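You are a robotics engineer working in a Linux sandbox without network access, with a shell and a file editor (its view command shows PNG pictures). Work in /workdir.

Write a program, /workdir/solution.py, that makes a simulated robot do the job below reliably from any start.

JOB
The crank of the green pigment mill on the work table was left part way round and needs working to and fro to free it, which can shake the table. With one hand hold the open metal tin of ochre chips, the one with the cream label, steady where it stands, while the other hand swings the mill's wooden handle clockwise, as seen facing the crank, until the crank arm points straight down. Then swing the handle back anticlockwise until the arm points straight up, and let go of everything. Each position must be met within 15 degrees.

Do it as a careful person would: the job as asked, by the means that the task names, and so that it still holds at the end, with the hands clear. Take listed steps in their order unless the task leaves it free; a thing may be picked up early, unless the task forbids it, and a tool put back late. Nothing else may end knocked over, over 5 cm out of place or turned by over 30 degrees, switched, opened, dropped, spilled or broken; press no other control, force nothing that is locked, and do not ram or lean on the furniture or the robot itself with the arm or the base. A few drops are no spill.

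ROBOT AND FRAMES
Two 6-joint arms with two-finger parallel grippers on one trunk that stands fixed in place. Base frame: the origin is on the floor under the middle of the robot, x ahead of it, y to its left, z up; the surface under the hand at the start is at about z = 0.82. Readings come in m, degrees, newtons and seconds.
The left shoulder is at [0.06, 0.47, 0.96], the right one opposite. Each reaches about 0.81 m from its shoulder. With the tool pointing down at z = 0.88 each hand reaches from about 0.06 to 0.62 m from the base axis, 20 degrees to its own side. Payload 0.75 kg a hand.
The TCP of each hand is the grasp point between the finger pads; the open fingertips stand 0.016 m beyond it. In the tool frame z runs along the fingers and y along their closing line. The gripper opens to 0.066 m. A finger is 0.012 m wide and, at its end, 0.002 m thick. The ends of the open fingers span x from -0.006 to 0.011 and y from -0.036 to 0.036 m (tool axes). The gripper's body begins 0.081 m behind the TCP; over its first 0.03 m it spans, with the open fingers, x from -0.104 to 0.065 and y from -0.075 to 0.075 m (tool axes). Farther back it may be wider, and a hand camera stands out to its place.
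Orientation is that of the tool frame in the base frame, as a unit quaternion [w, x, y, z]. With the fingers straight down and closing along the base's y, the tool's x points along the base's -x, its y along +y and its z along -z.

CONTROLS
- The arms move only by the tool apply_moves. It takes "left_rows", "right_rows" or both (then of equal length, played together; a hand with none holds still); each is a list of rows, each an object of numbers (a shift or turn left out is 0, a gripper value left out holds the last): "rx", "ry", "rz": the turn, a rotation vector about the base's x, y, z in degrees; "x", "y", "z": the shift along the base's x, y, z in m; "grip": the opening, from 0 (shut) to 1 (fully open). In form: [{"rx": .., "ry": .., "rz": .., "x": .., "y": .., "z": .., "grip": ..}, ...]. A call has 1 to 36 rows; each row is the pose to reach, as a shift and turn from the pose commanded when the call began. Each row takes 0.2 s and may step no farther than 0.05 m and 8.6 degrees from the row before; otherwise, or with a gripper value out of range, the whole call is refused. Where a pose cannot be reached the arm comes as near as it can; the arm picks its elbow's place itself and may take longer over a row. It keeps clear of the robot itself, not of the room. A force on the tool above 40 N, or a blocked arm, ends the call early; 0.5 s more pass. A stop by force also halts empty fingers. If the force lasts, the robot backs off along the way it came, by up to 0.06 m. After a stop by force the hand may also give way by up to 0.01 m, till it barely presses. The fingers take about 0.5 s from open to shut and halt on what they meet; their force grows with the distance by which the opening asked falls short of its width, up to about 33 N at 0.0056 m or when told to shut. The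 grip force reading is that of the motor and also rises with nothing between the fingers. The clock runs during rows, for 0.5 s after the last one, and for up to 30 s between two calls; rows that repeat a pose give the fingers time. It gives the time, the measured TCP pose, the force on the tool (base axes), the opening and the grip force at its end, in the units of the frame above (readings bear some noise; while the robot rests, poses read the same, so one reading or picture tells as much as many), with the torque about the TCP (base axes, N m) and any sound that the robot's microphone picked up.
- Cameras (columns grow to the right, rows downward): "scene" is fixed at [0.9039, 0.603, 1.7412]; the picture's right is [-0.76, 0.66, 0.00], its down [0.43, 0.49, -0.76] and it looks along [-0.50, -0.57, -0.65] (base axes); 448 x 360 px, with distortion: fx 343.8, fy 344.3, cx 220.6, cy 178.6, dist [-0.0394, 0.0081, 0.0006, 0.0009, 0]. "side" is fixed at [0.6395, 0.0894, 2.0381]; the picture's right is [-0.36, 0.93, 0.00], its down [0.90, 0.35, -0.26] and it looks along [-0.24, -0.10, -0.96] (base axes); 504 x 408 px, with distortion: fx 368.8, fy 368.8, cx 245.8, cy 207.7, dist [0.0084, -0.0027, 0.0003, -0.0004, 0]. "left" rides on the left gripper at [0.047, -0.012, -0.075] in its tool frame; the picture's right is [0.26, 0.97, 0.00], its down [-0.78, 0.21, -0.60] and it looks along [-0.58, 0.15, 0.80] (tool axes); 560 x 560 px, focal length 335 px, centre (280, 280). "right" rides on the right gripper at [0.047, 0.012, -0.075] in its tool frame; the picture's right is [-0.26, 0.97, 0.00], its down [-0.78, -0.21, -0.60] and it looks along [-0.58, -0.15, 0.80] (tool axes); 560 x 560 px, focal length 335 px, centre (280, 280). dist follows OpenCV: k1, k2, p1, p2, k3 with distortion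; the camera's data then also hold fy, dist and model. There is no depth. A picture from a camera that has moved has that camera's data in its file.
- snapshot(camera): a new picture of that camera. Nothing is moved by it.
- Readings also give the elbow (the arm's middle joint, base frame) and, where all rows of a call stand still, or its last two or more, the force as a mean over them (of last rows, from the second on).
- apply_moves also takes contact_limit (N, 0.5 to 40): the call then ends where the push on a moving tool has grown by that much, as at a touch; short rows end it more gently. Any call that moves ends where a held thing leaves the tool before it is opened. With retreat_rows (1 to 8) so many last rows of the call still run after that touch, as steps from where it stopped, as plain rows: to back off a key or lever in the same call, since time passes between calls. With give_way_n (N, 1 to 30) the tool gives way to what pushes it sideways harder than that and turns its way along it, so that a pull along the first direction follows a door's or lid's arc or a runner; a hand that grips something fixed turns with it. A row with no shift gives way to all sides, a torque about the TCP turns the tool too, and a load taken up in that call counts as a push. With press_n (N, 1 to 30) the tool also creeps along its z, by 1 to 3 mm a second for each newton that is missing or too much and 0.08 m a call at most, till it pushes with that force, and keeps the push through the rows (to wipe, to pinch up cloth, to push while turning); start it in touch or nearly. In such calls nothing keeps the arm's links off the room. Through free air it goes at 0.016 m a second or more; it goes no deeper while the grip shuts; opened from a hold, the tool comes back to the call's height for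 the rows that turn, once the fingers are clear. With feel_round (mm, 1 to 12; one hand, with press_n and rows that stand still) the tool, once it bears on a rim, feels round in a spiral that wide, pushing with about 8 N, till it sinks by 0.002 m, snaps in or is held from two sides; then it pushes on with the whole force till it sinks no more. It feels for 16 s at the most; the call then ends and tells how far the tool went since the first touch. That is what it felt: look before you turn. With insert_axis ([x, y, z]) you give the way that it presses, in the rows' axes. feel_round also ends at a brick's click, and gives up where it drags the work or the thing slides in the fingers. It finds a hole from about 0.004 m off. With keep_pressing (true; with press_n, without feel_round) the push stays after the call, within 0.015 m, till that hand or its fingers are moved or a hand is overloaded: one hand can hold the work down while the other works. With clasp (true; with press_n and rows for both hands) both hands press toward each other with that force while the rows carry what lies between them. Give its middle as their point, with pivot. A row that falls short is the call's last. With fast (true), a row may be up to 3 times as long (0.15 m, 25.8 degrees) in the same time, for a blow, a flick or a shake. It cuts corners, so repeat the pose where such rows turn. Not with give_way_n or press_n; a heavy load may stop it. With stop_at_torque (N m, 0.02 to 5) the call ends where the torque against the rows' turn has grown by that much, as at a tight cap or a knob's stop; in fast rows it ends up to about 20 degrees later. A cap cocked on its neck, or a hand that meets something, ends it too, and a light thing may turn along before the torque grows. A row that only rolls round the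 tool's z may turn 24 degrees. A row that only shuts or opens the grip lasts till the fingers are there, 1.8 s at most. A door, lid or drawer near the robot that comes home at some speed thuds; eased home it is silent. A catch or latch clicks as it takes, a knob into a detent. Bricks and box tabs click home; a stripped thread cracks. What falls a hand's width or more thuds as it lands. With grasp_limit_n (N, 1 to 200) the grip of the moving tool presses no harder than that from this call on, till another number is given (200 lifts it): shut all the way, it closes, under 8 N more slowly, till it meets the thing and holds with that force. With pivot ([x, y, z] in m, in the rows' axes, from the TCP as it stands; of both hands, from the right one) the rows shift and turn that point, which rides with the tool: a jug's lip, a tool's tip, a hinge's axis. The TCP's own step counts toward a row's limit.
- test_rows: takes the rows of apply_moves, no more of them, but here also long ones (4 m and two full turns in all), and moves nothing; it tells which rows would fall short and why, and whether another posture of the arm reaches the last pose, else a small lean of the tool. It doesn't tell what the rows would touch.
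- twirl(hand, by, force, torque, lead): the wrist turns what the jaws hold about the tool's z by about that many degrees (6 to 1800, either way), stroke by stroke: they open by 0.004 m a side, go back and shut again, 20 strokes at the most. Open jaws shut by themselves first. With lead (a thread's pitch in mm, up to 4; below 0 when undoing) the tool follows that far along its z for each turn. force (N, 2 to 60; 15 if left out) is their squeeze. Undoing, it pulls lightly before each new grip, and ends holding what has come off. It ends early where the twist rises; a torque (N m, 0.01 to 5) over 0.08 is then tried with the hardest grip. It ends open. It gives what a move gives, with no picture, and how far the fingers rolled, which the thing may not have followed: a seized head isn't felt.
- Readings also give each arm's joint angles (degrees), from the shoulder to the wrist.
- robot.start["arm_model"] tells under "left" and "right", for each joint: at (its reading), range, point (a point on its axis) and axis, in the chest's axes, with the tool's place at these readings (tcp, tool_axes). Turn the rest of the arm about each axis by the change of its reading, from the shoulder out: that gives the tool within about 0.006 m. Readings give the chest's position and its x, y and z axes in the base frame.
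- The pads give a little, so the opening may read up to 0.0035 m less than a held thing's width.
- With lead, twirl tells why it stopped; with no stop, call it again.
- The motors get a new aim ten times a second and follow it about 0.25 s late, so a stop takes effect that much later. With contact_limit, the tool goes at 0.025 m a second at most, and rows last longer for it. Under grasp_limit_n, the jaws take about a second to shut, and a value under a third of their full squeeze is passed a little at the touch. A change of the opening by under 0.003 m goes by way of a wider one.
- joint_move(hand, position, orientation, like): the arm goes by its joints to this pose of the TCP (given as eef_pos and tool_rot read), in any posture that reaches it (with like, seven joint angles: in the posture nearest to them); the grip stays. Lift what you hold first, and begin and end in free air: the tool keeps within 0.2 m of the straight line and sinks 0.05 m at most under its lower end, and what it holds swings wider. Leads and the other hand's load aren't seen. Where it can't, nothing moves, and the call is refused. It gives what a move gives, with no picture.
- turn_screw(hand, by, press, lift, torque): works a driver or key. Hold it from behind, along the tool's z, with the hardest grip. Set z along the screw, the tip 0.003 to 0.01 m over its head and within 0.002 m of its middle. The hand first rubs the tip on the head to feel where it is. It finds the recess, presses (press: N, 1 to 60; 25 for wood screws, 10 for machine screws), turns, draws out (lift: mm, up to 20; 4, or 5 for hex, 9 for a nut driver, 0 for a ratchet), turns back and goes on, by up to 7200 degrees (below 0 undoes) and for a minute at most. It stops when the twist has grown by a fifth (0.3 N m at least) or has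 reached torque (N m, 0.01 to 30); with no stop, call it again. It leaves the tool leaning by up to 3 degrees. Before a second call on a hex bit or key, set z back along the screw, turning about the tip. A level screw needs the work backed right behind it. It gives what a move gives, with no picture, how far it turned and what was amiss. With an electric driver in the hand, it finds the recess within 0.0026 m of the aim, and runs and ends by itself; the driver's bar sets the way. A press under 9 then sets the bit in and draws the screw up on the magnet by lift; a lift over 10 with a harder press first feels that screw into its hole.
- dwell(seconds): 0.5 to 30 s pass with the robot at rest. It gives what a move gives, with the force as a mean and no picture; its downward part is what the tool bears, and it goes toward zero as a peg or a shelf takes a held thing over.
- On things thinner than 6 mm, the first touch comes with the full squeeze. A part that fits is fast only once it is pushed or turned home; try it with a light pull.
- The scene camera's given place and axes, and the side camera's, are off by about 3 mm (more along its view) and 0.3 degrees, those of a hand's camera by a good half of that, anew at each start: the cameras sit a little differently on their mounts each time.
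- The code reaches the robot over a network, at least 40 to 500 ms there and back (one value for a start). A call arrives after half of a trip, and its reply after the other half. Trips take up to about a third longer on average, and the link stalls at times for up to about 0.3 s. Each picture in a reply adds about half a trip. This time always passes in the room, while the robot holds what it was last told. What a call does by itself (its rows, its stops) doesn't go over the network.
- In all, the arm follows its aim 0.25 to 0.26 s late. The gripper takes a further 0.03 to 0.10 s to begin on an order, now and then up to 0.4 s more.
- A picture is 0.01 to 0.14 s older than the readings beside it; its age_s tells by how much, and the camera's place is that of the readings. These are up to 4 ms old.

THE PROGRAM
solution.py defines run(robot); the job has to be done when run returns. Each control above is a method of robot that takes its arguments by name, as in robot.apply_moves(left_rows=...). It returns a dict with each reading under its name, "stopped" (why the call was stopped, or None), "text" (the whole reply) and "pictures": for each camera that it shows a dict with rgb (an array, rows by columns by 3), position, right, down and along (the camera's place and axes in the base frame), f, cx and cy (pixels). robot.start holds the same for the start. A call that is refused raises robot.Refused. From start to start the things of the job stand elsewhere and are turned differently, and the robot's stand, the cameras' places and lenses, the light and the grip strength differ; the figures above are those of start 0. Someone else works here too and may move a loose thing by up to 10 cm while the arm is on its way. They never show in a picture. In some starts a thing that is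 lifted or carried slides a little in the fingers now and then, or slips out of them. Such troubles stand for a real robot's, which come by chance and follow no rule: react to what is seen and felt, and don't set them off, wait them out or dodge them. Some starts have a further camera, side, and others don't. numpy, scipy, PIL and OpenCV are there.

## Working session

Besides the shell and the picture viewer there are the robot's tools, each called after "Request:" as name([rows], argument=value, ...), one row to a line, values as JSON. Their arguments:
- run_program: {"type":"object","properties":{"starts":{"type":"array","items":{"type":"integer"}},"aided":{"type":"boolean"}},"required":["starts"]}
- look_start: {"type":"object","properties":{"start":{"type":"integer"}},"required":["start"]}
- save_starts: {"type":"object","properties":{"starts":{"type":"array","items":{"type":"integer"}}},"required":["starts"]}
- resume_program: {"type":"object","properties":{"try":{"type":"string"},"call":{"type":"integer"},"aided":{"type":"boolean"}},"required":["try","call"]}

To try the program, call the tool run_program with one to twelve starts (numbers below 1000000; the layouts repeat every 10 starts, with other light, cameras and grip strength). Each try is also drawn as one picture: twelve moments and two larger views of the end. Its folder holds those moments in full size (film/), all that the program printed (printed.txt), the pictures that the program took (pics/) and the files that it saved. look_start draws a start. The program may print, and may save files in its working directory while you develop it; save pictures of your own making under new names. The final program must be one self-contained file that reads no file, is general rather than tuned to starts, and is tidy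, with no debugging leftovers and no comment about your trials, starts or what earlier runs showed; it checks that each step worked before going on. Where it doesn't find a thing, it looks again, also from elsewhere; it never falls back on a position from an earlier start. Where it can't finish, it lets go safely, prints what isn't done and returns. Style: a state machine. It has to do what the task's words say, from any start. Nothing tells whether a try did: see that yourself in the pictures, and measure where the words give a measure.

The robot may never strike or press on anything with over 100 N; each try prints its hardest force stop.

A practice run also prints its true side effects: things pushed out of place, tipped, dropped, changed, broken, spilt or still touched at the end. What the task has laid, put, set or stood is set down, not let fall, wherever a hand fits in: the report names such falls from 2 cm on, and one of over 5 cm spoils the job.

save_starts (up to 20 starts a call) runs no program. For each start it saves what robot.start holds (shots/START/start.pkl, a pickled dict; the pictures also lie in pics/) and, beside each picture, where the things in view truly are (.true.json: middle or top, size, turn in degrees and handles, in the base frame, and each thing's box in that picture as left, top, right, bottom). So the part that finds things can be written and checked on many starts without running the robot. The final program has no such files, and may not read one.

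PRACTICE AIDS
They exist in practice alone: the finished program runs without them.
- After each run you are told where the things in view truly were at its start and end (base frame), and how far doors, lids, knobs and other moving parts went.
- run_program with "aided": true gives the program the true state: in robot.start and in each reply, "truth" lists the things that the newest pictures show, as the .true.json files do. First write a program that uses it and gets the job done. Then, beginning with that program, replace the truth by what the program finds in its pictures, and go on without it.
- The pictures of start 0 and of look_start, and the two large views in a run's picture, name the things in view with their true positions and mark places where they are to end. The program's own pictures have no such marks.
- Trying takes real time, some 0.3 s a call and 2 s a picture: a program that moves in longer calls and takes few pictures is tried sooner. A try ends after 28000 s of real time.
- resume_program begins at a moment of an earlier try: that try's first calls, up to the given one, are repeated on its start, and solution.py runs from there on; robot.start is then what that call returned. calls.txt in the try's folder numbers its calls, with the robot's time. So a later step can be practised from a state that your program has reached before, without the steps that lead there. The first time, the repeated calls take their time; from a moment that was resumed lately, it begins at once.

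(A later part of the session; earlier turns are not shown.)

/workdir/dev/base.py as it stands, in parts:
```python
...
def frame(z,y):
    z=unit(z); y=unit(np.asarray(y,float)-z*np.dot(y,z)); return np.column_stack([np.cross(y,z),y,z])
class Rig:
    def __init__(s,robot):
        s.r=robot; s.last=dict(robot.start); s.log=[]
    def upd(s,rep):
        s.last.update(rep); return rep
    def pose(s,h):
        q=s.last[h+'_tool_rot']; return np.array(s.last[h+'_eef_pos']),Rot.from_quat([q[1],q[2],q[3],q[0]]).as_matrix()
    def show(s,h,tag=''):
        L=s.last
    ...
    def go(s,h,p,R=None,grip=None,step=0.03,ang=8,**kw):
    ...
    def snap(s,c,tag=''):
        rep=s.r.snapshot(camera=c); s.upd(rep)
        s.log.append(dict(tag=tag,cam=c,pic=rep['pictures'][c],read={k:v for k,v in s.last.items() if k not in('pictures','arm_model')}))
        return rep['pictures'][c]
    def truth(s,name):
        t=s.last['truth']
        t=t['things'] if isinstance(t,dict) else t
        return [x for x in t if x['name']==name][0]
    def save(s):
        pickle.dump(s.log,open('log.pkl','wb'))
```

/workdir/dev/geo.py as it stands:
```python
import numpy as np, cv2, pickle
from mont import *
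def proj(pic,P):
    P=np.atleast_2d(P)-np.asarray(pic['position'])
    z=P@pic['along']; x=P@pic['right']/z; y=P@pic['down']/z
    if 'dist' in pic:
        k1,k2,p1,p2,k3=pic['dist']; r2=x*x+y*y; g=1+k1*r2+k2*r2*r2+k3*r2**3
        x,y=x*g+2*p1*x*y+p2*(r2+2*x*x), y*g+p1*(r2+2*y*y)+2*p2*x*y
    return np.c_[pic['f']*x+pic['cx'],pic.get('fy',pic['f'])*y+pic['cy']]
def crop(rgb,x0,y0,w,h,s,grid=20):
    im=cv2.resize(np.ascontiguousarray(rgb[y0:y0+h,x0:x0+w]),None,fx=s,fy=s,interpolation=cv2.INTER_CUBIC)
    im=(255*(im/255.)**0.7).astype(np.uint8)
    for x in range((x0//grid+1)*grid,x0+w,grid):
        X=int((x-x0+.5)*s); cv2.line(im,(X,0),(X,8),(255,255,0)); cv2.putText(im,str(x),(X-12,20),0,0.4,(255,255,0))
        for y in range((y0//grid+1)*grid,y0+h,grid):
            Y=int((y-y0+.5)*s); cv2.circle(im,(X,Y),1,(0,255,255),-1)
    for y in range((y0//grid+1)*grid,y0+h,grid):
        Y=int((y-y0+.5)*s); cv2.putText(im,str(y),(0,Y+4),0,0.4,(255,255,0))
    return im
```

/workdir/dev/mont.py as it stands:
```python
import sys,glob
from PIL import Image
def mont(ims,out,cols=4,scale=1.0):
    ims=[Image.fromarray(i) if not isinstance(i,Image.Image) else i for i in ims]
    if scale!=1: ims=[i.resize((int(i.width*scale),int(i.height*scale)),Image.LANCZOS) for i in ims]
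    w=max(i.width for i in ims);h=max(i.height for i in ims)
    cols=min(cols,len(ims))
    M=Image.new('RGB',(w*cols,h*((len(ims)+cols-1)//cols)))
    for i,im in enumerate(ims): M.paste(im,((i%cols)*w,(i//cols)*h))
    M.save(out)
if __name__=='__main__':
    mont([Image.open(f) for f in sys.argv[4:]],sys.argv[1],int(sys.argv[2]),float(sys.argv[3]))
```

View /workdir/pics/a.png

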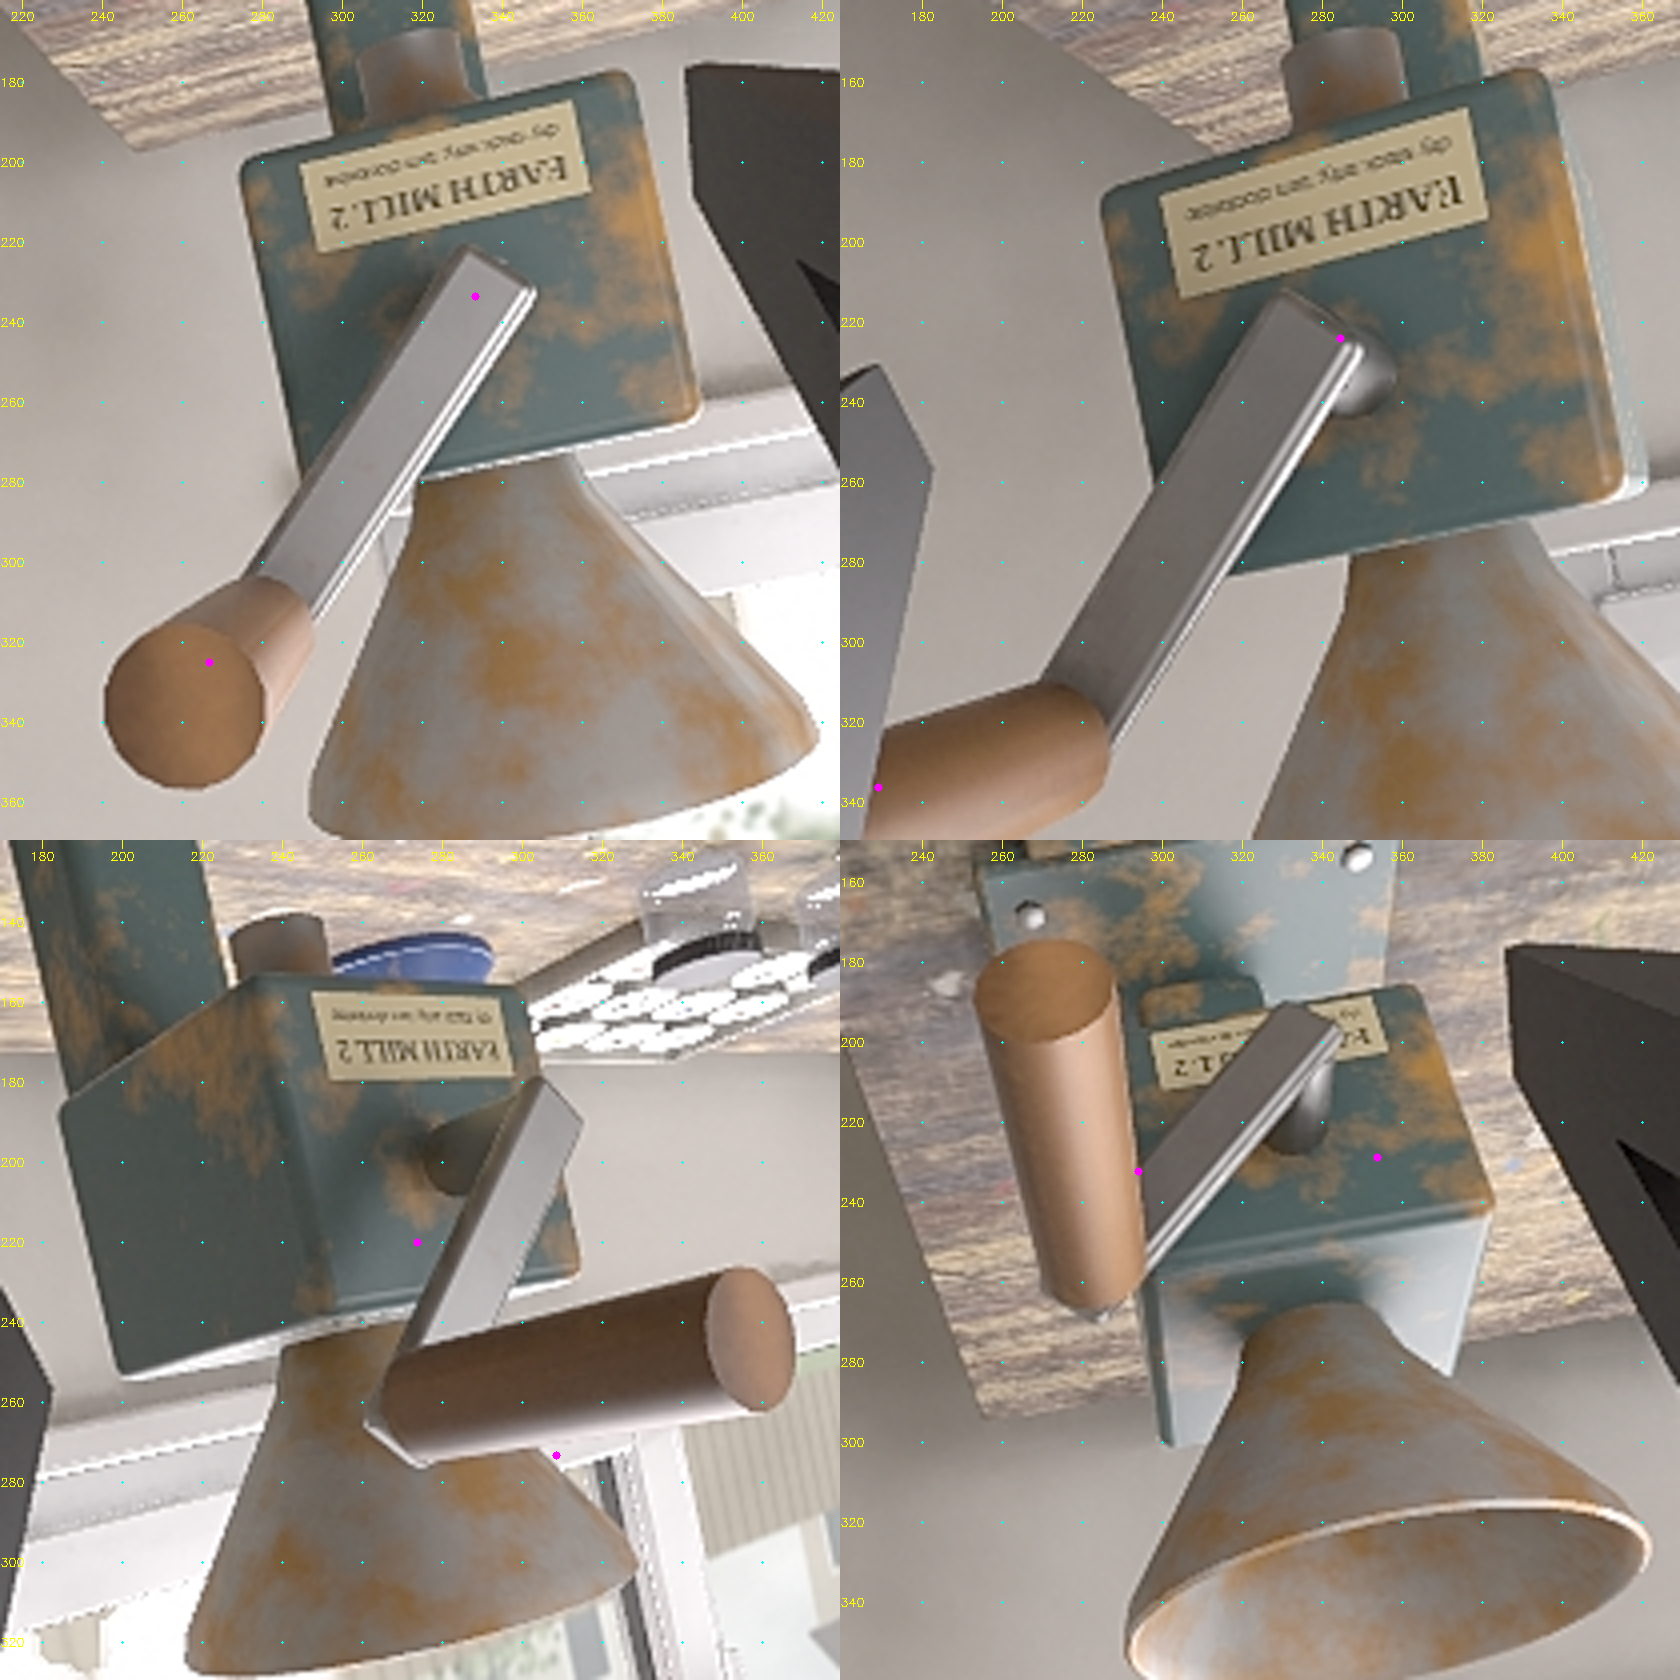

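```bash
cd /workdir/dev; cat > ba.py <<'E'
from geo import *
from scipy.optimize import least_squares
from scipy.spatial.transform import Rotation as Rot
L=pickle.load(open('../runs/002_start0/log.pkl','rb'))
piv=np.array([0.783,-0.26,0.992])
def c(v,X,Y):
    x0,y0,ox,oy={1:(215,160,0,0),2:(160,140,840,0),3:(170,120,0,840),4:(220,150,840,840)}[v]
    return np.array([x0+(X-ox)/4-.5,y0+(Y-oy)/4-.5])
O={'l0':{1:(301,164),2:(1160,197),3:(311,992),4:(1151,1035)},
'l1':{1:(571,101),2:(1467,109),3:(502,997),4:(1372,996)},
'l2':{1:(591,190),2:(1489,216),3:(514,1076),4:(1389,1050)},
'l3':{1:(321,252),2:(1181,298),3:(331,1079),4:(1161,1090)},
'cap':{1:(185,706),3:(752,1339),4:(1045,990)},
'b0':{1:(237,160),2:(1097,190),3:(262,972),4:(1118,1033)},
'b1':{1:(628,65),2:(1548,63),3:(532,985),4:(1416,982)},
'b2':{1:(704,420),2:(1632,490),3:(582,1275),4:(1498,1210)},
'b3':{3:(322,1315),4:(1150,1265)},
'b4':{3:(118,1378),4:(1160,1448)},
'a0':{1:(468,246),2:(1285,290),3:(543,1079),4:(1288,1001)},
'a1':{1:(537,290),2:(1360,345),3:(585,1121),4:(1345,1027)},
}
names=list(O)
X0=np.array([[0,-.03,-.033],[0,.03,-.033],[0,.03,-.014],[0,-.03,-.014],[-.115,-.055,.055],[0,-.04,-.036],[0,.04,-.036],[0,.04,.036],[0,-.04,.036],[.08,-.04,.036],[-.03,0,-.01],[-.03,.01,0]])
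def cam(v,d):
    p=dict(L[v]['pic']); R=Rot.from_rotvec(d[3:]).as_matrix(); t=np.array(L[v]['read']['right_eef_pos'])
    p['position']=t+R@(p['position']-t)+d[:3]
    for k in('right','down','along'): p[k]=R@p[k]
    return p
def res(x):
    X=x[24:].reshape(-1,3); r=[]
    for v in (1,2,3,4):
        d=x[(v-1)*6:v*6]; p=cam(v,d)
        r+=list(d[:3]/0.005)+list(d[3:]/0.06)
        for i,n in enumerate(names):
            if v in O[n]: r+=list((proj(p,piv+X[i])[0]-c(v,*O[n][v]))/(0.4 if n[0] in 'lc' else 1.2))
    k=1/0.0001
    r+=list(X[:4,0]*k)+[(X[0,1]+X[1,1])*k,(X[2,1]+X[3,1])*k,(X[0,1]-X[3,1])*k,(X[0,2]-X[1,2])*k,(X[2,2]-X[3,2])*k,(X[4,1]+.0552)*k/3,(X[4,2]-.0552)*k/3]
    return np.array(r)
s=least_squares(res,np.r_[np.zeros(24),X0.ravel()])
print(s.cost)
for v in range(4): print(np.round(s.x[v*6:v*6+3]*1000,1),np.round(np.degrees(s.x[v*6+3:v*6+6]),1))
for n,X in zip(names,s.x[24:].reshape(-1,3)): print(n,np.round(X*1000,1))
pickle.dump([cam(v,s.x[(v-1)*6:v*6]) for v in (1,2,3,4)],open('cams.pkl','wb'))
E
python3 ba.py
```

```text
19.10584042337912
[-3.7 -5.6 -1. ] [ 0.1 -0.2  1.9]
[-2.2 -7.  -1.2] [-0.2  0.7  2.4]
[ 3.4 -2.5  6.6] [ 0.4 -3.9 -1.2]
[-0.7 -1.4  3.4] [ 1.7 -2.6  4.6]
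l0 [  0.  -29.5 -36.7]
l1 [ -0.   29.5 -36.7]
l2 [  0.   29.5 -17.4]
l3 [ -0.  -29.5 -17.4]
cap [-115.8  -55.1   55.2]
b0 [  0.4 -41.3 -40.9]
b1 [  2.7  43.7 -41.3]
b2 [ 3.7 43.7 34.5]
b3 [  4.1 -41.8  32.8]
b4 [100.6 -43.9  35.3]
a0 [-35.2   0.   -7. ]
a1 [-35.8  10.4   3.8]
```

Request:
look_start(start=9)

```text
time_s: 0.0
left_eef_pos: [0.3006, 0.4703, 1.1747]
left_tool_rot: [-0.003, 0.002, 1.0, 0.0]
left_wrist_force: [0.7, -0.8, 0.7]
left_moment: [0.0, 0.04, 0.01]
left_opening: 0.066
left_gripper_force: 0.1
left_joint angles: [-0.1, -18.2, 0.0, 86.5, 0.0, 112.0, -0.3]
left_elbow: [0.0232, 0.47, 1.2638]
right_eef_pos: [0.2889, -0.2059, 1.1765]
right_tool_rot: [-0.003, 0.0, 1.0, -0.004]
right_wrist_force: [0.3, 0.2, -0.8]
right_moment: [0.02, -0.01, 0.0]
right_opening: 0.066
right_gripper_force: 0.1
right_joint angles: [49.1, 3.2, 0.0, 63.2, -0.1, 114.1, 49.1]
right_elbow: [0.1102, -0.4121, 1.2561]
chest position: [0.0, -0.0, 0.9601]
chest axes: [[1.0, 0.0, 0.0], [0.0, 1.0, 0.0], [0.0, 0.0, 1.0]]
pictures: runs/003_start9/pics/000_scene.png, runs/003_start9/pics/000_right.png, runs/003_start9/pics/000_left.png, runs/003_start9/pics/000_side.png
```

```bash
cd /workdir/dev; python3 -c "
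from geo import *
ims=[]
for s in range(10):
    d=pickle.load(open(f'../shots/{s}/start.pkl','rb')); p=d['pictures']['side']
    xs=np.arange(1.0,0.1,-0.002); ys=np.arange(0.65,-0.55,-0.002)
    Y,X=np.meshgrid(ys,xs); u=proj(p,np.c_[X.ravel(),Y.ravel(),np.full(X.size,0.87)]).astype(np.float32).reshape(*X.shape,2)
    im=cv2.remap(p['rgb'],u,None,cv2.INTER_CUBIC)
    for x in np.arange(0.2,1,0.1):
        cv2.putText(im,'%.1f'%x,(0,int((1-x)/.002)),0,.4,(255,255,0))
        for y in np.arange(-.5,.65,.1): cv2.circle(im,(int((.65-y)/.002),int((1-x)/.002)),1,(0,255,255),-1)
    for y in np.arange(-.5,.65,.1): cv2.putText(im,'%.1f'%y,(int((.65-y)/.002)-10,12),0,.4,(255,255,0))
    ims.append(im)
mont([ims[i] for i in (1,2,3,4,6,9)],'../pics/a.png',3)
"
```

```text
(no output)
```

View /workdir/pics/a.png

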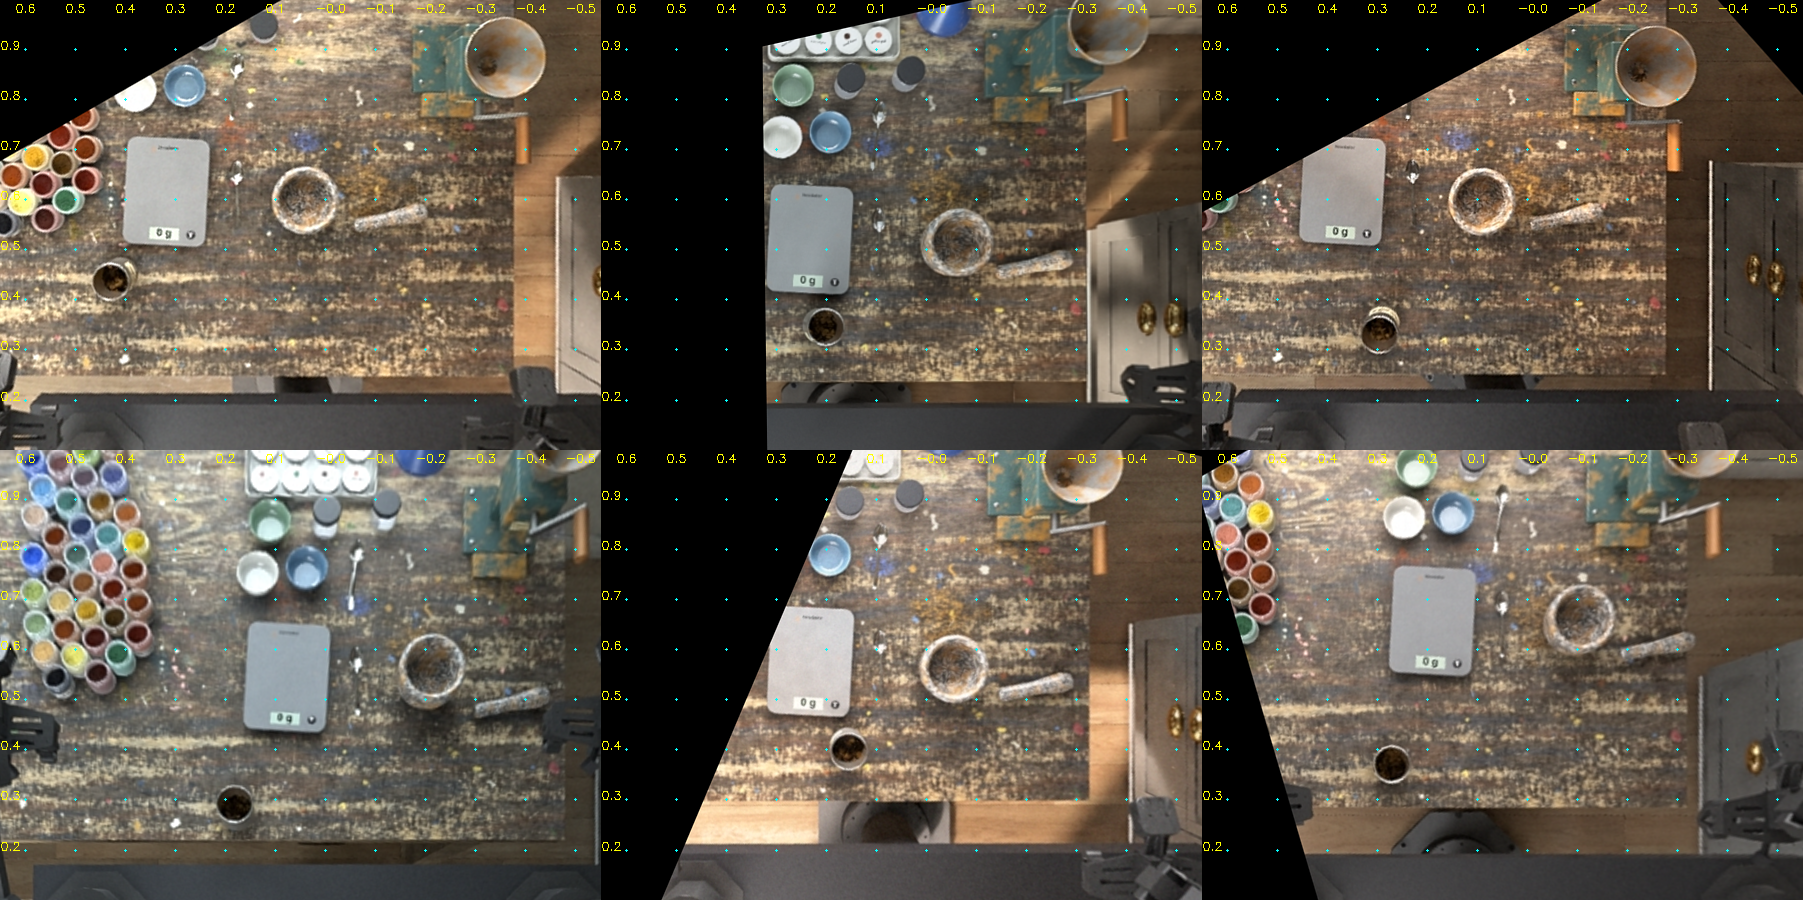

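```bash
cd /workdir/dev; cat > ov.py <<'E'
from geo import *
from scipy.spatial.transform import Rotation as Rot
import itertools
cams=pickle.load(open('cams.pkl','rb'))
L=pickle.load(open('../runs/002_start0/log.pkl','rb'))
piv=np.array([0.783,-0.26,0.992])
def ray(p,u,v):
    d=p['along']+p['right']*(u-p['cx'])/p['f']+p['down']*(v-p['cy'])/p['f']; return p['position'],d/np.linalg.norm(d)
def tri(obs):
    A=np.zeros((3,3));b=np.zeros(3)
    for v,(u,w) in obs.items():
        o,d=ray(cams[v-1],u,w); M=np.eye(3)-np.outer(d,d); A+=M;b+=M@o
    return np.round((np.linalg.solve(A,b)-piv)*1000,1)
def onz(v,u,w,z):
    o,d=ray(cams[v-1],u,w); return np.round((o+d*(z-o[2])/d[2]-piv)*1000,1)
print('bolts',tri({1:(357,78),2:(335,39),3:(257,75),4:(349,153)}),tri({1:(244,110),2:(199,90),3:(165,54),4:(267,168)}),tri({1:(348,125),2:(345,96)}),tri({1:(261,146),2:(232,123),3:(131,105)}))
for v,u,w in[(1,373,64),(1,226,103),(1,254,154),(1,356,129),(3,155,35),(3,111,108),(3,277,75)]: print(v,onz(v,u,w,0.832))
ims=[crop(cams[0]['rgb'],205,10,230,190,3),crop(cams[2]['rgb'],90,0,230,190,3)]
mont(ims,'../pics/a.png',2)
E
python3 ov.py
```

```text
bolts [  59.5   59.1 -153.8] [  45.8  -59.6 -144.2] [ 153.1   58.  -147.2] [ 129.6  -63.3 -141.8]
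1 [  52.8   76.3 -160. ]
1 [  49.4  -74.7 -160. ]
1 [ 203.3  -75.  -160. ]
1 [ 208.    77.2 -160. ]
3 [  46.8  -65.8 -160. ]
3 [ 188.6  -67.4 -160. ]
3 [  59.5   91.5 -160. ]
```

View /workdir/pics/a.png

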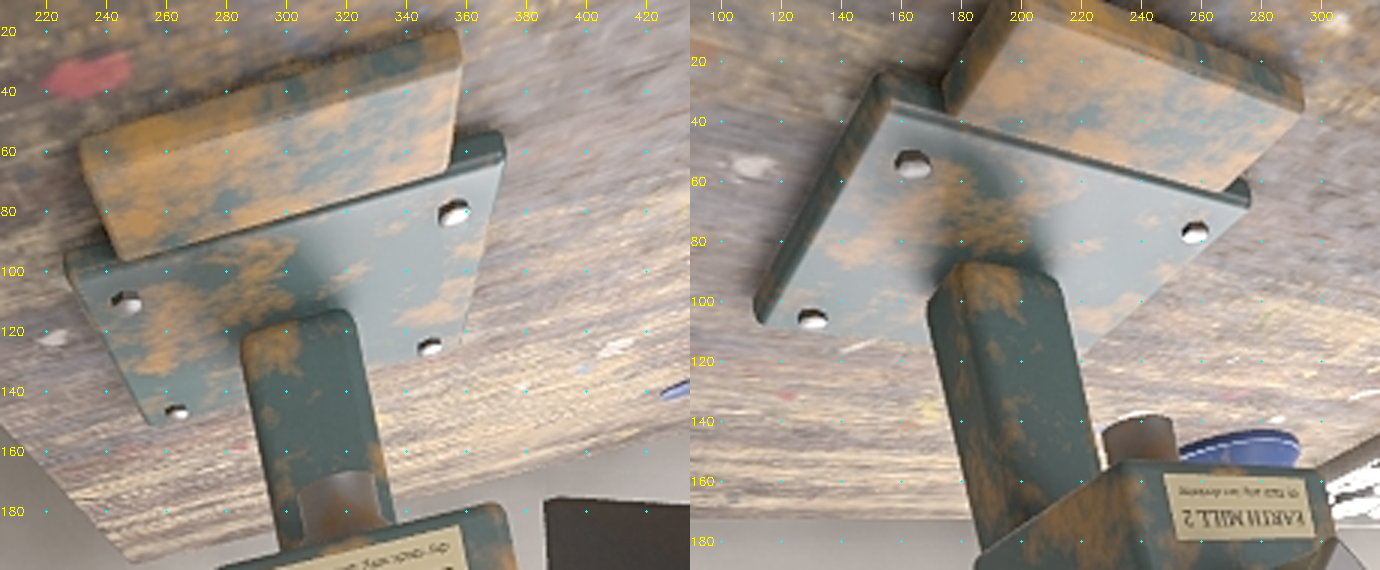

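```bash
cd /workdir; cat > dev/ex2.py <<'E'
def run(robot):
    g=Rig(robot)
    tin=np.array(g.truth('ochre tin')['centre']); m=g.truth('mill crank'); piv=np.array(m['pivot']); H=np.array(m['handles'][0])
    def pitch(a): a=np.radians(a); return frame([np.cos(a),0,-np.sin(a)],[0,1,0])
    Z=lambda a: Rot.from_euler('z',a,degrees=True).as_matrix()
    g.go('right',[0.42,-0.28,1.13],pitch(45)); g.snap('right','far')
    g.go('right',piv+[-0.22,-0.08,0.09],Z(15)@pitch(45)); g.snap('right','mid')
    g.go('right',piv+[-0.17,-0.13,0.06],Z(35)@pitch(35)); g.snap('right','side')
    g.go('right',H+[-0.07,0,0.04],pitch(30)); g.snap('right','near')
    g.go('right',piv+[-0.2,-0.05,0.16],pitch(60)); g.snap('right','top')
    D=frame([0,0,-1],[0,1,0])
    g.go('left',[0.30,0.28,1.17],pitch(75)); g.snap('left','far')
    g.go('left',tin+[-0.04,0,0.17],D); g.snap('left','mid')
    g.go('left',tin+[0,-0.035,0.085],D,grip=0.6); g.snap('left','near')
    g.go('left',tin+[0,-0.035,0.085],D,grip=0.0); g.snap('left','shut')
    g.save()
E
sed -i 's/^        s.show(h,.go.); print.*$/        if s.verbose: s.show(h,"go"); print("    err mm",np.round((p1-p)*1000,1),"deg",np.round(Rot.from_matrix(R1@R.T).as_rotvec(degrees=True),1))/; s/^class Rig:/class Rig:\n    verbose=False/' dev/base.py
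cat dev/base.py dev/ex2.py > solution.py
```

```text
(no output)
```

Request:
run_program(starts=[1,2,4,6,9], aided=true)

```text
start 1: the program ran to its end; ended at 20 s after 18 calls; force stops 0; side effects: none; picture: runs/004_start1/film.png
truly, at the start (base frame, m): ochre tin middle [0.442, 0.419, 0.862], turned -6.0 degrees; mill crank middle [0.726, -0.3, 1.032], turned to 45.0 degrees (shut 0.0, open 360.0); pigment jar middle [0.56, 0.563, 0.843], turned 85.0 degrees; pestle middle [0.56, -0.138, 0.839], turned -78.0 degrees
truly, at the end (base frame, m): ochre tin middle [0.442, 0.419, 0.862], turned -6.0 degrees; mill crank middle [0.726, -0.3, 1.032], turned to 45.0 degrees (shut 0.0, open 360.0); kitchen scale tare button middle [0.526, 0.271, 0.839], slid to -0.0 (shut 0.0, open 0.002); kitchen scale middle [0.615, 0.322, 0.829], turned -93.0 degrees; pigment jar middle [0.598, 0.521, 0.843], turned 170.0 degrees; pigment jar middle [0.56, 0.563, 0.843], turned 85.0 degrees; pigment jar middle [0.638, 0.482, 0.843], turned -50.0 degrees; pigment jar middle [0.63, 0.567, 0.843], turned -110.0 degrees; pigment jar middle [0.671, 0.528, 0.843], turned -70.0 degrees; pigment jar middle [0.594, 0.61, 0.843], turned -70.0 degrees; pigment jar middle [0.702, 0.481, 0.843], turned 10.0 degrees; pigment jar middle [0.551, 0.648, 0.843], turned -35.0 degrees; teaspoon middle [0.61, 0.177, 0.827], turned 2.0 degrees; pigment jar middle [0.685, 0.583, 0.843], turned -150.0 degrees; pigment jar middle [0.647, 0.628, 0.843], turned -80.0 degrees; pigment jar middle [0.728, 0.531, 0.843], turned 150.0 degrees
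truly, parts that move: mill crank turns from 0 (shut) to 360 (open) degrees: 45 at the start, 45 to 45 on the way, 45 at the end; kitchen scale tare button slides from 0 (shut) to 2 (open) mm: -0 at the start, -0 to -0 on the way, -0 at the end

start 2: the program ran to its end; ended at 16 s after 18 calls; force stops 0; side effects: none; picture: runs/004_start2/film.png
truly, at the start (base frame, m): ochre tin middle [0.347, 0.208, 0.862], turned -97.0 degrees; mill crank middle [0.726, -0.25, 1.032], turned to 45.0 degrees (shut 0.0, open 360.0); pestle middle [0.47, -0.23, 0.839], turned -78.0 degrees; mortar middle [0.51, -0.05, 0.865], turned -90.0 degrees; pigment jar middle [0.56, 0.613, 0.843], turned 85.0 degrees
truly, at the end (base frame, m): ochre tin middle [0.347, 0.208, 0.862], turned -97.0 degrees; mill crank middle [0.726, -0.25, 1.032], turned to 45.0 degrees (shut 0.0, open 360.0); kitchen scale tare button middle [0.436, 0.179, 0.839], slid to -0.0 (shut 0.0, open 0.002); kitchen scale middle [0.525, 0.23, 0.829], turned -93.0 degrees; teaspoon middle [0.52, 0.085, 0.827], turned 2.0 degrees; mortar middle [0.51, -0.05, 0.865], turned -90.0 degrees; pestle middle [0.47, -0.23, 0.839], turned -78.0 degrees; porcelain dish middle [0.74, 0.19, 0.837], turned -90.0 degrees; porcelain dish middle [0.73, 0.29, 0.837], turned -90.0 degrees; teaspoon middle [0.74, 0.09, 0.827], turned -6.0 degrees
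truly, parts that move: mill crank turns from 0 (shut) to 360 (open) degrees: 45 at the start, 45 to 45 on the way, 45 at the end; kitchen scale tare button slides from 0 (shut) to 2 (open) mm: -0 at the start, -0 to -0 on the way, -0 at the end

start 4: the program ran to its end; ended at 17 s after 18 calls; force stops 0; side effects: none; picture: runs/004_start4/film.png
truly, at the start (base frame, m): ochre tin middle [0.285, 0.183, 0.862], turned 98.0 degrees; mill crank middle [0.726, -0.4, 1.032], turned to 45.0 degrees (shut 0.0, open 360.0); pestle middle [0.507, -0.38, 0.839], turned -78.0 degrees; mortar middle [0.547, -0.2, 0.865], turned -90.0 degrees; pigment jar middle [0.56, 0.463, 0.843], turned 85.0 degrees; pigment jar middle [0.551, 0.548, 0.843], turned -35.0 degrees; pigment jar middle [0.594, 0.51, 0.843], turned -70.0 degrees
truly, at the end (base frame, m): ochre tin middle [0.285, 0.183, 0.862], turned 98.0 degrees; mill crank middle [0.726, -0.4, 1.032], turned to 45.0 degrees (shut 0.0, open 360.0); kitchen scale tare button middle [0.473, 0.03, 0.839], slid to -0.0 (shut 0.0, open 0.002); kitchen scale middle [0.562, 0.08, 0.829], turned -93.0 degrees; paper drawer middle [0.46, 0.0, 0.703], slid to 0.0 (shut 0.0, open 0.36); pestle middle [0.507, -0.38, 0.839], turned -78.0 degrees; mortar middle [0.547, -0.2, 0.865], turned -90.0 degrees; teaspoon middle [0.557, -0.065, 0.827], turned 2.0 degrees; pigment jar middle [0.598, 0.421, 0.843], turned 170.0 degrees; pigment jar middle [0.56, 0.463, 0.843], turned 85.0 degrees; pigment jar middle [0.638, 0.382, 0.843], turned -50.0 degrees
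truly, parts that move: mill crank turns from 0 (shut) to 360 (open) degrees: 45 at the start, 45 to 45 on the way, 45 at the end; kitchen scale tare button slides from 0 (shut) to 2 (open) mm: -0 at the start, -0 to -0 on the way, -0 at the end; paper drawer slides from 0 (shut) to 360 (open) mm: 0 at the start, 0 to 0 on the way, 0 at the end

start 6: the program ran to its end; ended at 18 s after 18 calls; force stops 0; side effects: none; picture: runs/004_start6/film.png
truly, at the start (base frame, m): ochre tin middle [0.397, 0.154, 0.862], turned 173.0 degrees; mill crank middle [0.776, -0.25, 1.032], turned to 45.0 degrees (shut 0.0, open 360.0); pestle middle [0.516, -0.23, 0.839], turned -78.0 degrees; mortar middle [0.556, -0.05, 0.865], turned -90.0 degrees
truly, at the end (base frame, m): ochre tin middle [0.397, 0.154, 0.862], turned 173.0 degrees; mill crank middle [0.776, -0.25, 1.032], turned to 45.0 degrees (shut 0.0, open 360.0); kitchen scale tare button middle [0.482, 0.18, 0.839], slid to -0.0 (shut 0.0, open 0.002); teaspoon middle [0.566, 0.085, 0.827], turned 2.0 degrees; kitchen scale middle [0.571, 0.23, 0.829], turned -93.0 degrees; mortar middle [0.556, -0.05, 0.865], turned -90.0 degrees; pestle middle [0.516, -0.23, 0.839], turned -78.0 degrees; porcelain dish middle [0.786, 0.19, 0.837], turned -90.0 degrees; teaspoon middle [0.786, 0.09, 0.827], turned -6.0 degrees; porcelain dish middle [0.776, 0.29, 0.837], turned -90.0 degrees
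truly, parts that move: mill crank turns from 0 (shut) to 360 (open) degrees: 45 at the start, 45 to 45 on the way, 45 at the end; kitchen scale tare button slides from 0 (shut) to 2 (open) mm: -0 at the start, -0 to -0 on the way, -0 at the end

start 9: the program ran to its end; ended at 21 s after 18 calls; force stops 0; side effects: none; picture: runs/004_start9/film.png
truly, at the start (base frame, m): ochre tin middle [0.368, 0.271, 0.862], turned -91.0 degrees; mill crank middle [0.776, -0.25, 1.032], turned to 45.0 degrees (shut 0.0, open 360.0)
truly, at the end (base frame, m): ochre tin middle [0.368, 0.271, 0.862], turned -91.0 degrees; mill crank middle [0.776, -0.25, 1.032], turned to 45.0 degrees (shut 0.0, open 360.0); kitchen scale tare button middle [0.576, 0.134, 0.839], slid to -0.0 (shut 0.0, open 0.002); pestle middle [0.61, -0.276, 0.839], turned -78.0 degrees; mortar middle [0.65, -0.096, 0.865], turned -90.0 degrees; kitchen scale middle [0.665, 0.184, 0.829], turned -93.0 degrees; teaspoon middle [0.66, 0.039, 0.827], turned 2.0 degrees; pigment jar middle [0.688, 0.532, 0.843], turned -50.0 degrees; pigment jar middle [0.648, 0.571, 0.843], turned 170.0 degrees
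truly, parts that move: mill crank turns from 0 (shut) to 360 (open) degrees: 45 at the start, 45 to 45 on the way, 45 at the end; kitchen scale tare button slides from 0 (shut) to 2 (open) mm: -0 at the start, -0 to -0 on the way, -0 at the end
```

```bash
cd /workdir/dev; cat > vis.py <<'E'
import itertools
import numpy as np, cv2
from scipy.spatial.transform import Rotation

TABLE_Z=0.82
def turn(vec): return Rotation.from_rotvec(np.asarray(vec,float),degrees=True).as_matrix()
def box(xs,ys,zs): return np.array(list(itertools.product(xs,ys,zs)),float)
def circle(centre,radius,normal,n=32):
    a=np.linspace(0,2*np.pi,n,endpoint=False); i,j=[k for k in range(3) if k!=normal]
    P=np.tile(np.asarray(centre,float),(n,1)); P[:,i]+=radius*np.cos(a); P[:,j]+=radius*np.sin(a); return P

class View:
    def __init__(s,pic,pos,rot,opening):
        s.rgb=np.asarray(pic['rgb']); s.hand_pos=pos; s.hand_rot=rot
        s.origin=np.array(pic['position'],float); s.axes=np.column_stack([pic['right'],pic['down'],pic['along']])
        s.f=pic['f']; s.centre=np.array([pic['cx'],pic['cy']])-0.5
        s.lab=cv2.GaussianBlur(cv2.cvtColor(s.rgb.astype(np.float32)/255,cv2.COLOR_RGB2Lab),(0,0),0.7)
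        s.fingers=np.zeros(s.lab.shape[:2],np.uint8)
        for side in(-1,1):
            g=opening/2
            F=np.vstack([box([-0.009,0.010],[g-0.003,g+0.006],[0.018]),box([-0.034,0.022],[g-0.003,g+0.04],[-0.045]),box([-0.04,0.0],[g-0.003,g+0.04],[-0.08])])*[1,side,1]
            cv2.fillConvexPoly(s.fingers,cv2.convexHull(s.project(pos+F@rot.T).astype(np.int32)),1)
    def project(s,P):
        C=(P-s.origin)@s.axes
        return s.f*C[...,:2]/np.maximum(C[...,2:],0.005)+s.centre
    def sample(s,img,px,border=0):
        return cv2.remap(img,px.astype(np.float32),None,cv2.INTER_LINEAR,borderMode=cv2.BORDER_CONSTANT,borderValue=border)

def outline(view,parts,spacing=3.0):
    hidden=view.fingers.copy(); rows=[]; first=0
    for k,P in enumerate(parts):
        px=view.project(P)
        a=cv2.convexHull(px.astype(np.float32),returnPoints=False)[:,0]; b=np.roll(a,-1)
        d=px[b]-px[a]; ln=np.linalg.norm(d,axis=1)+1e-9; ends=np.cumsum(ln)
        at=np.linspace(0,ends[-1],int(np.clip(ends[-1]/spacing,16,120)),endpoint=False)
        e=np.searchsorted(ends,at,side='right'); t=1-(ends[e]-at)/ln[e]
        q=px[a[e]]+d[e]*t[:,None]; n=np.c_[d[e,1],-d[e,0]]/ln[e,None]
        seen=view.sample(hidden,q[None],1)[0]==0
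        rows.append(np.c_[a[e]+first,b[e]+first,t,n,np.full(len(e),k)][seen])
        poly=np.round(px[a]).astype(np.int32)
        cv2.fillConvexPoly(hidden,poly,1); cv2.polylines(hidden,[poly],True,1,3)
        first+=len(P)
    return np.vstack(rows)

def fit(view,shape,x0,prior,sigma,reaches=(10,8,6,4,3,2,2)):
    x=np.array(x0,float); sigma=np.asarray(sigma,float)
    for reach in reaches:
        O=outline(view,shape(x))
        if len(O)<20: return x,None
        a,b,t,n=O[:,0].astype(int),O[:,1].astype(int),O[:,2:3],O[:,3:5]
        def pts(x):
            px=view.project(np.vstack(shape(x))); return px[a]*(1-t)+px[b]*t
        q=pts(x)
        J=np.column_stack([((pts(x+d)-q)*n).sum(1)*100 for d in np.diag(sigma)/100])
        steps=np.arange(-reach-1.5,reach+1.6,0.5)
        prof=view.sample(view.lab,q[:,None]+n[:,None]*steps[:,None])
        g=np.linalg.norm((prof[:,4:]-prof[:,:-4])*[1,2,2],axis=2); steps=steps[3:-3]
        peak=(g[:,1:-1]>=g[:,:-2])&(g[:,1:-1]>=g[:,2:]); g=g[:,1:-1]
        g=peak*g*g/(g*g+64)
        dx=np.zeros(len(x))
        for width in np.geomspace(reach,max(1,reach/4),5):
            off=steps-(J@dx)[:,None]
            w=g*np.exp(-0.5*(off/width)**2); tot=w.sum(1)+1e-9
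            aim=(w*steps).sum(1)/tot; W=tot/(tot+0.3)/(4*width)
            dx=np.linalg.solve((J.T*W)@J+np.eye(len(x)),(J.T*W)@aim-(x-prior)/sigma)
        x=x+dx*sigma
    return x,dict(part=O[:,5].astype(int),support=w.max(1),O=O,target=q+n*aim[:,None],W=tot/(tot+0.3))

D=dict(ly=30,lz0=-37,lz1=-17.3,by=43,bz0=-41,bz1=34,bx=100,ax0=-36,ax1=-29,aw=8.5,a0=-6,a1=85,hx=-116,hr=11,
       cx=50,cr0=20,cr1=64,cz=112,px0=65,px1=105,py=22,pz=-140)
def rbox(xs,ys,zs,r):
    lo,hi=np.array([xs,ys,zs]).T
    return np.vstack([box(*np.c_[lo+r*m,hi-r*m]) for m in 1-np.eye(3)])
def mill_parts(D):
    cap=circle([D['hx'],0,78],D['hr'],0)
    crank=[cap,np.vstack([cap,circle([D['ax0'],0,78],D['hr'],0)]),rbox([D['ax0'],D['ax1']],[-D['aw'],D['aw']],[D['a0'],D['a1']],1)]
    fixed=[box([0],[-D['ly'],D['ly']],[D['lz0'],D['lz1']]),
      np.vstack([circle([D['cx'],0,D['bz1']],D['cr0'],2),circle([D['cx'],0,D['cz']],D['cr1'],2)]),
      rbox([0,D['bx']],[-D['by'],D['by']],[D['bz0'],D['bz1']],3),
      rbox([D['px0'],D['px1']],[-D['py'],D['py']],[D['pz'],0],3)]
    return [p/1000 for p in crank],[p/1000 for p in fixed]
def mill_shape(x,parts):
    R=turn(x[3:6]); Rc=R@turn([x[6],0,0])
    return [x[:3]+p@Rc.T for p in parts[0]]+[x[:3]+p@R.T for p in parts[1]]
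def draw(view,parts,im=None,s=1,col=(255,0,255)):
    if im is None: im=cv2.resize(view.rgb,None,fx=s,fy=s,interpolation=cv2.INTER_CUBIC)
    O=outline(view,parts); px=view.project(np.vstack(parts)); q=px[O[:,0].astype(int)]*(1-O[:,2:3])+px[O[:,1].astype(int)]*O[:,2:3]
    for u in q: cv2.circle(im,tuple(np.round((u+.5)*s-.5).astype(int)),1,col,-1)
    return im
def mkview(l):
    r=l['read'];h=l['cam'];q=r[h+'_tool_rot']
    return View(l['pic'],np.array(r[h+'_eef_pos']),Rotation.from_quat([*q[1:],q[0]]).as_matrix(),r[h+'_opening'])
E
cat > t1.py <<'E'
from vis import *; from mont import mont; import pickle,glob
ims=[]
for f in sorted(glob.glob('../runs/004*/log.pkl'))[:3]:
    L=pickle.load(open(f,'rb'))
    for l in L[:4]:
        v=mkview(l); piv=np.array([t for t in l['read']['truth'] if t['name']=='mill crank'][0]['pivot'])
        x0=np.r_[piv,0,0,0,45]; P=mill_parts(D)
        im=draw(v,mill_shape(x0,P)); c,_=cv2.findContours(v.fingers,0,2); cv2.drawContours(im,c,-1,(0,255,0),1)
        ims.append(im)
mont(ims,'../pics/a.png',4,0.85)
E
python3 t1.py
```

```text
(no output)
```

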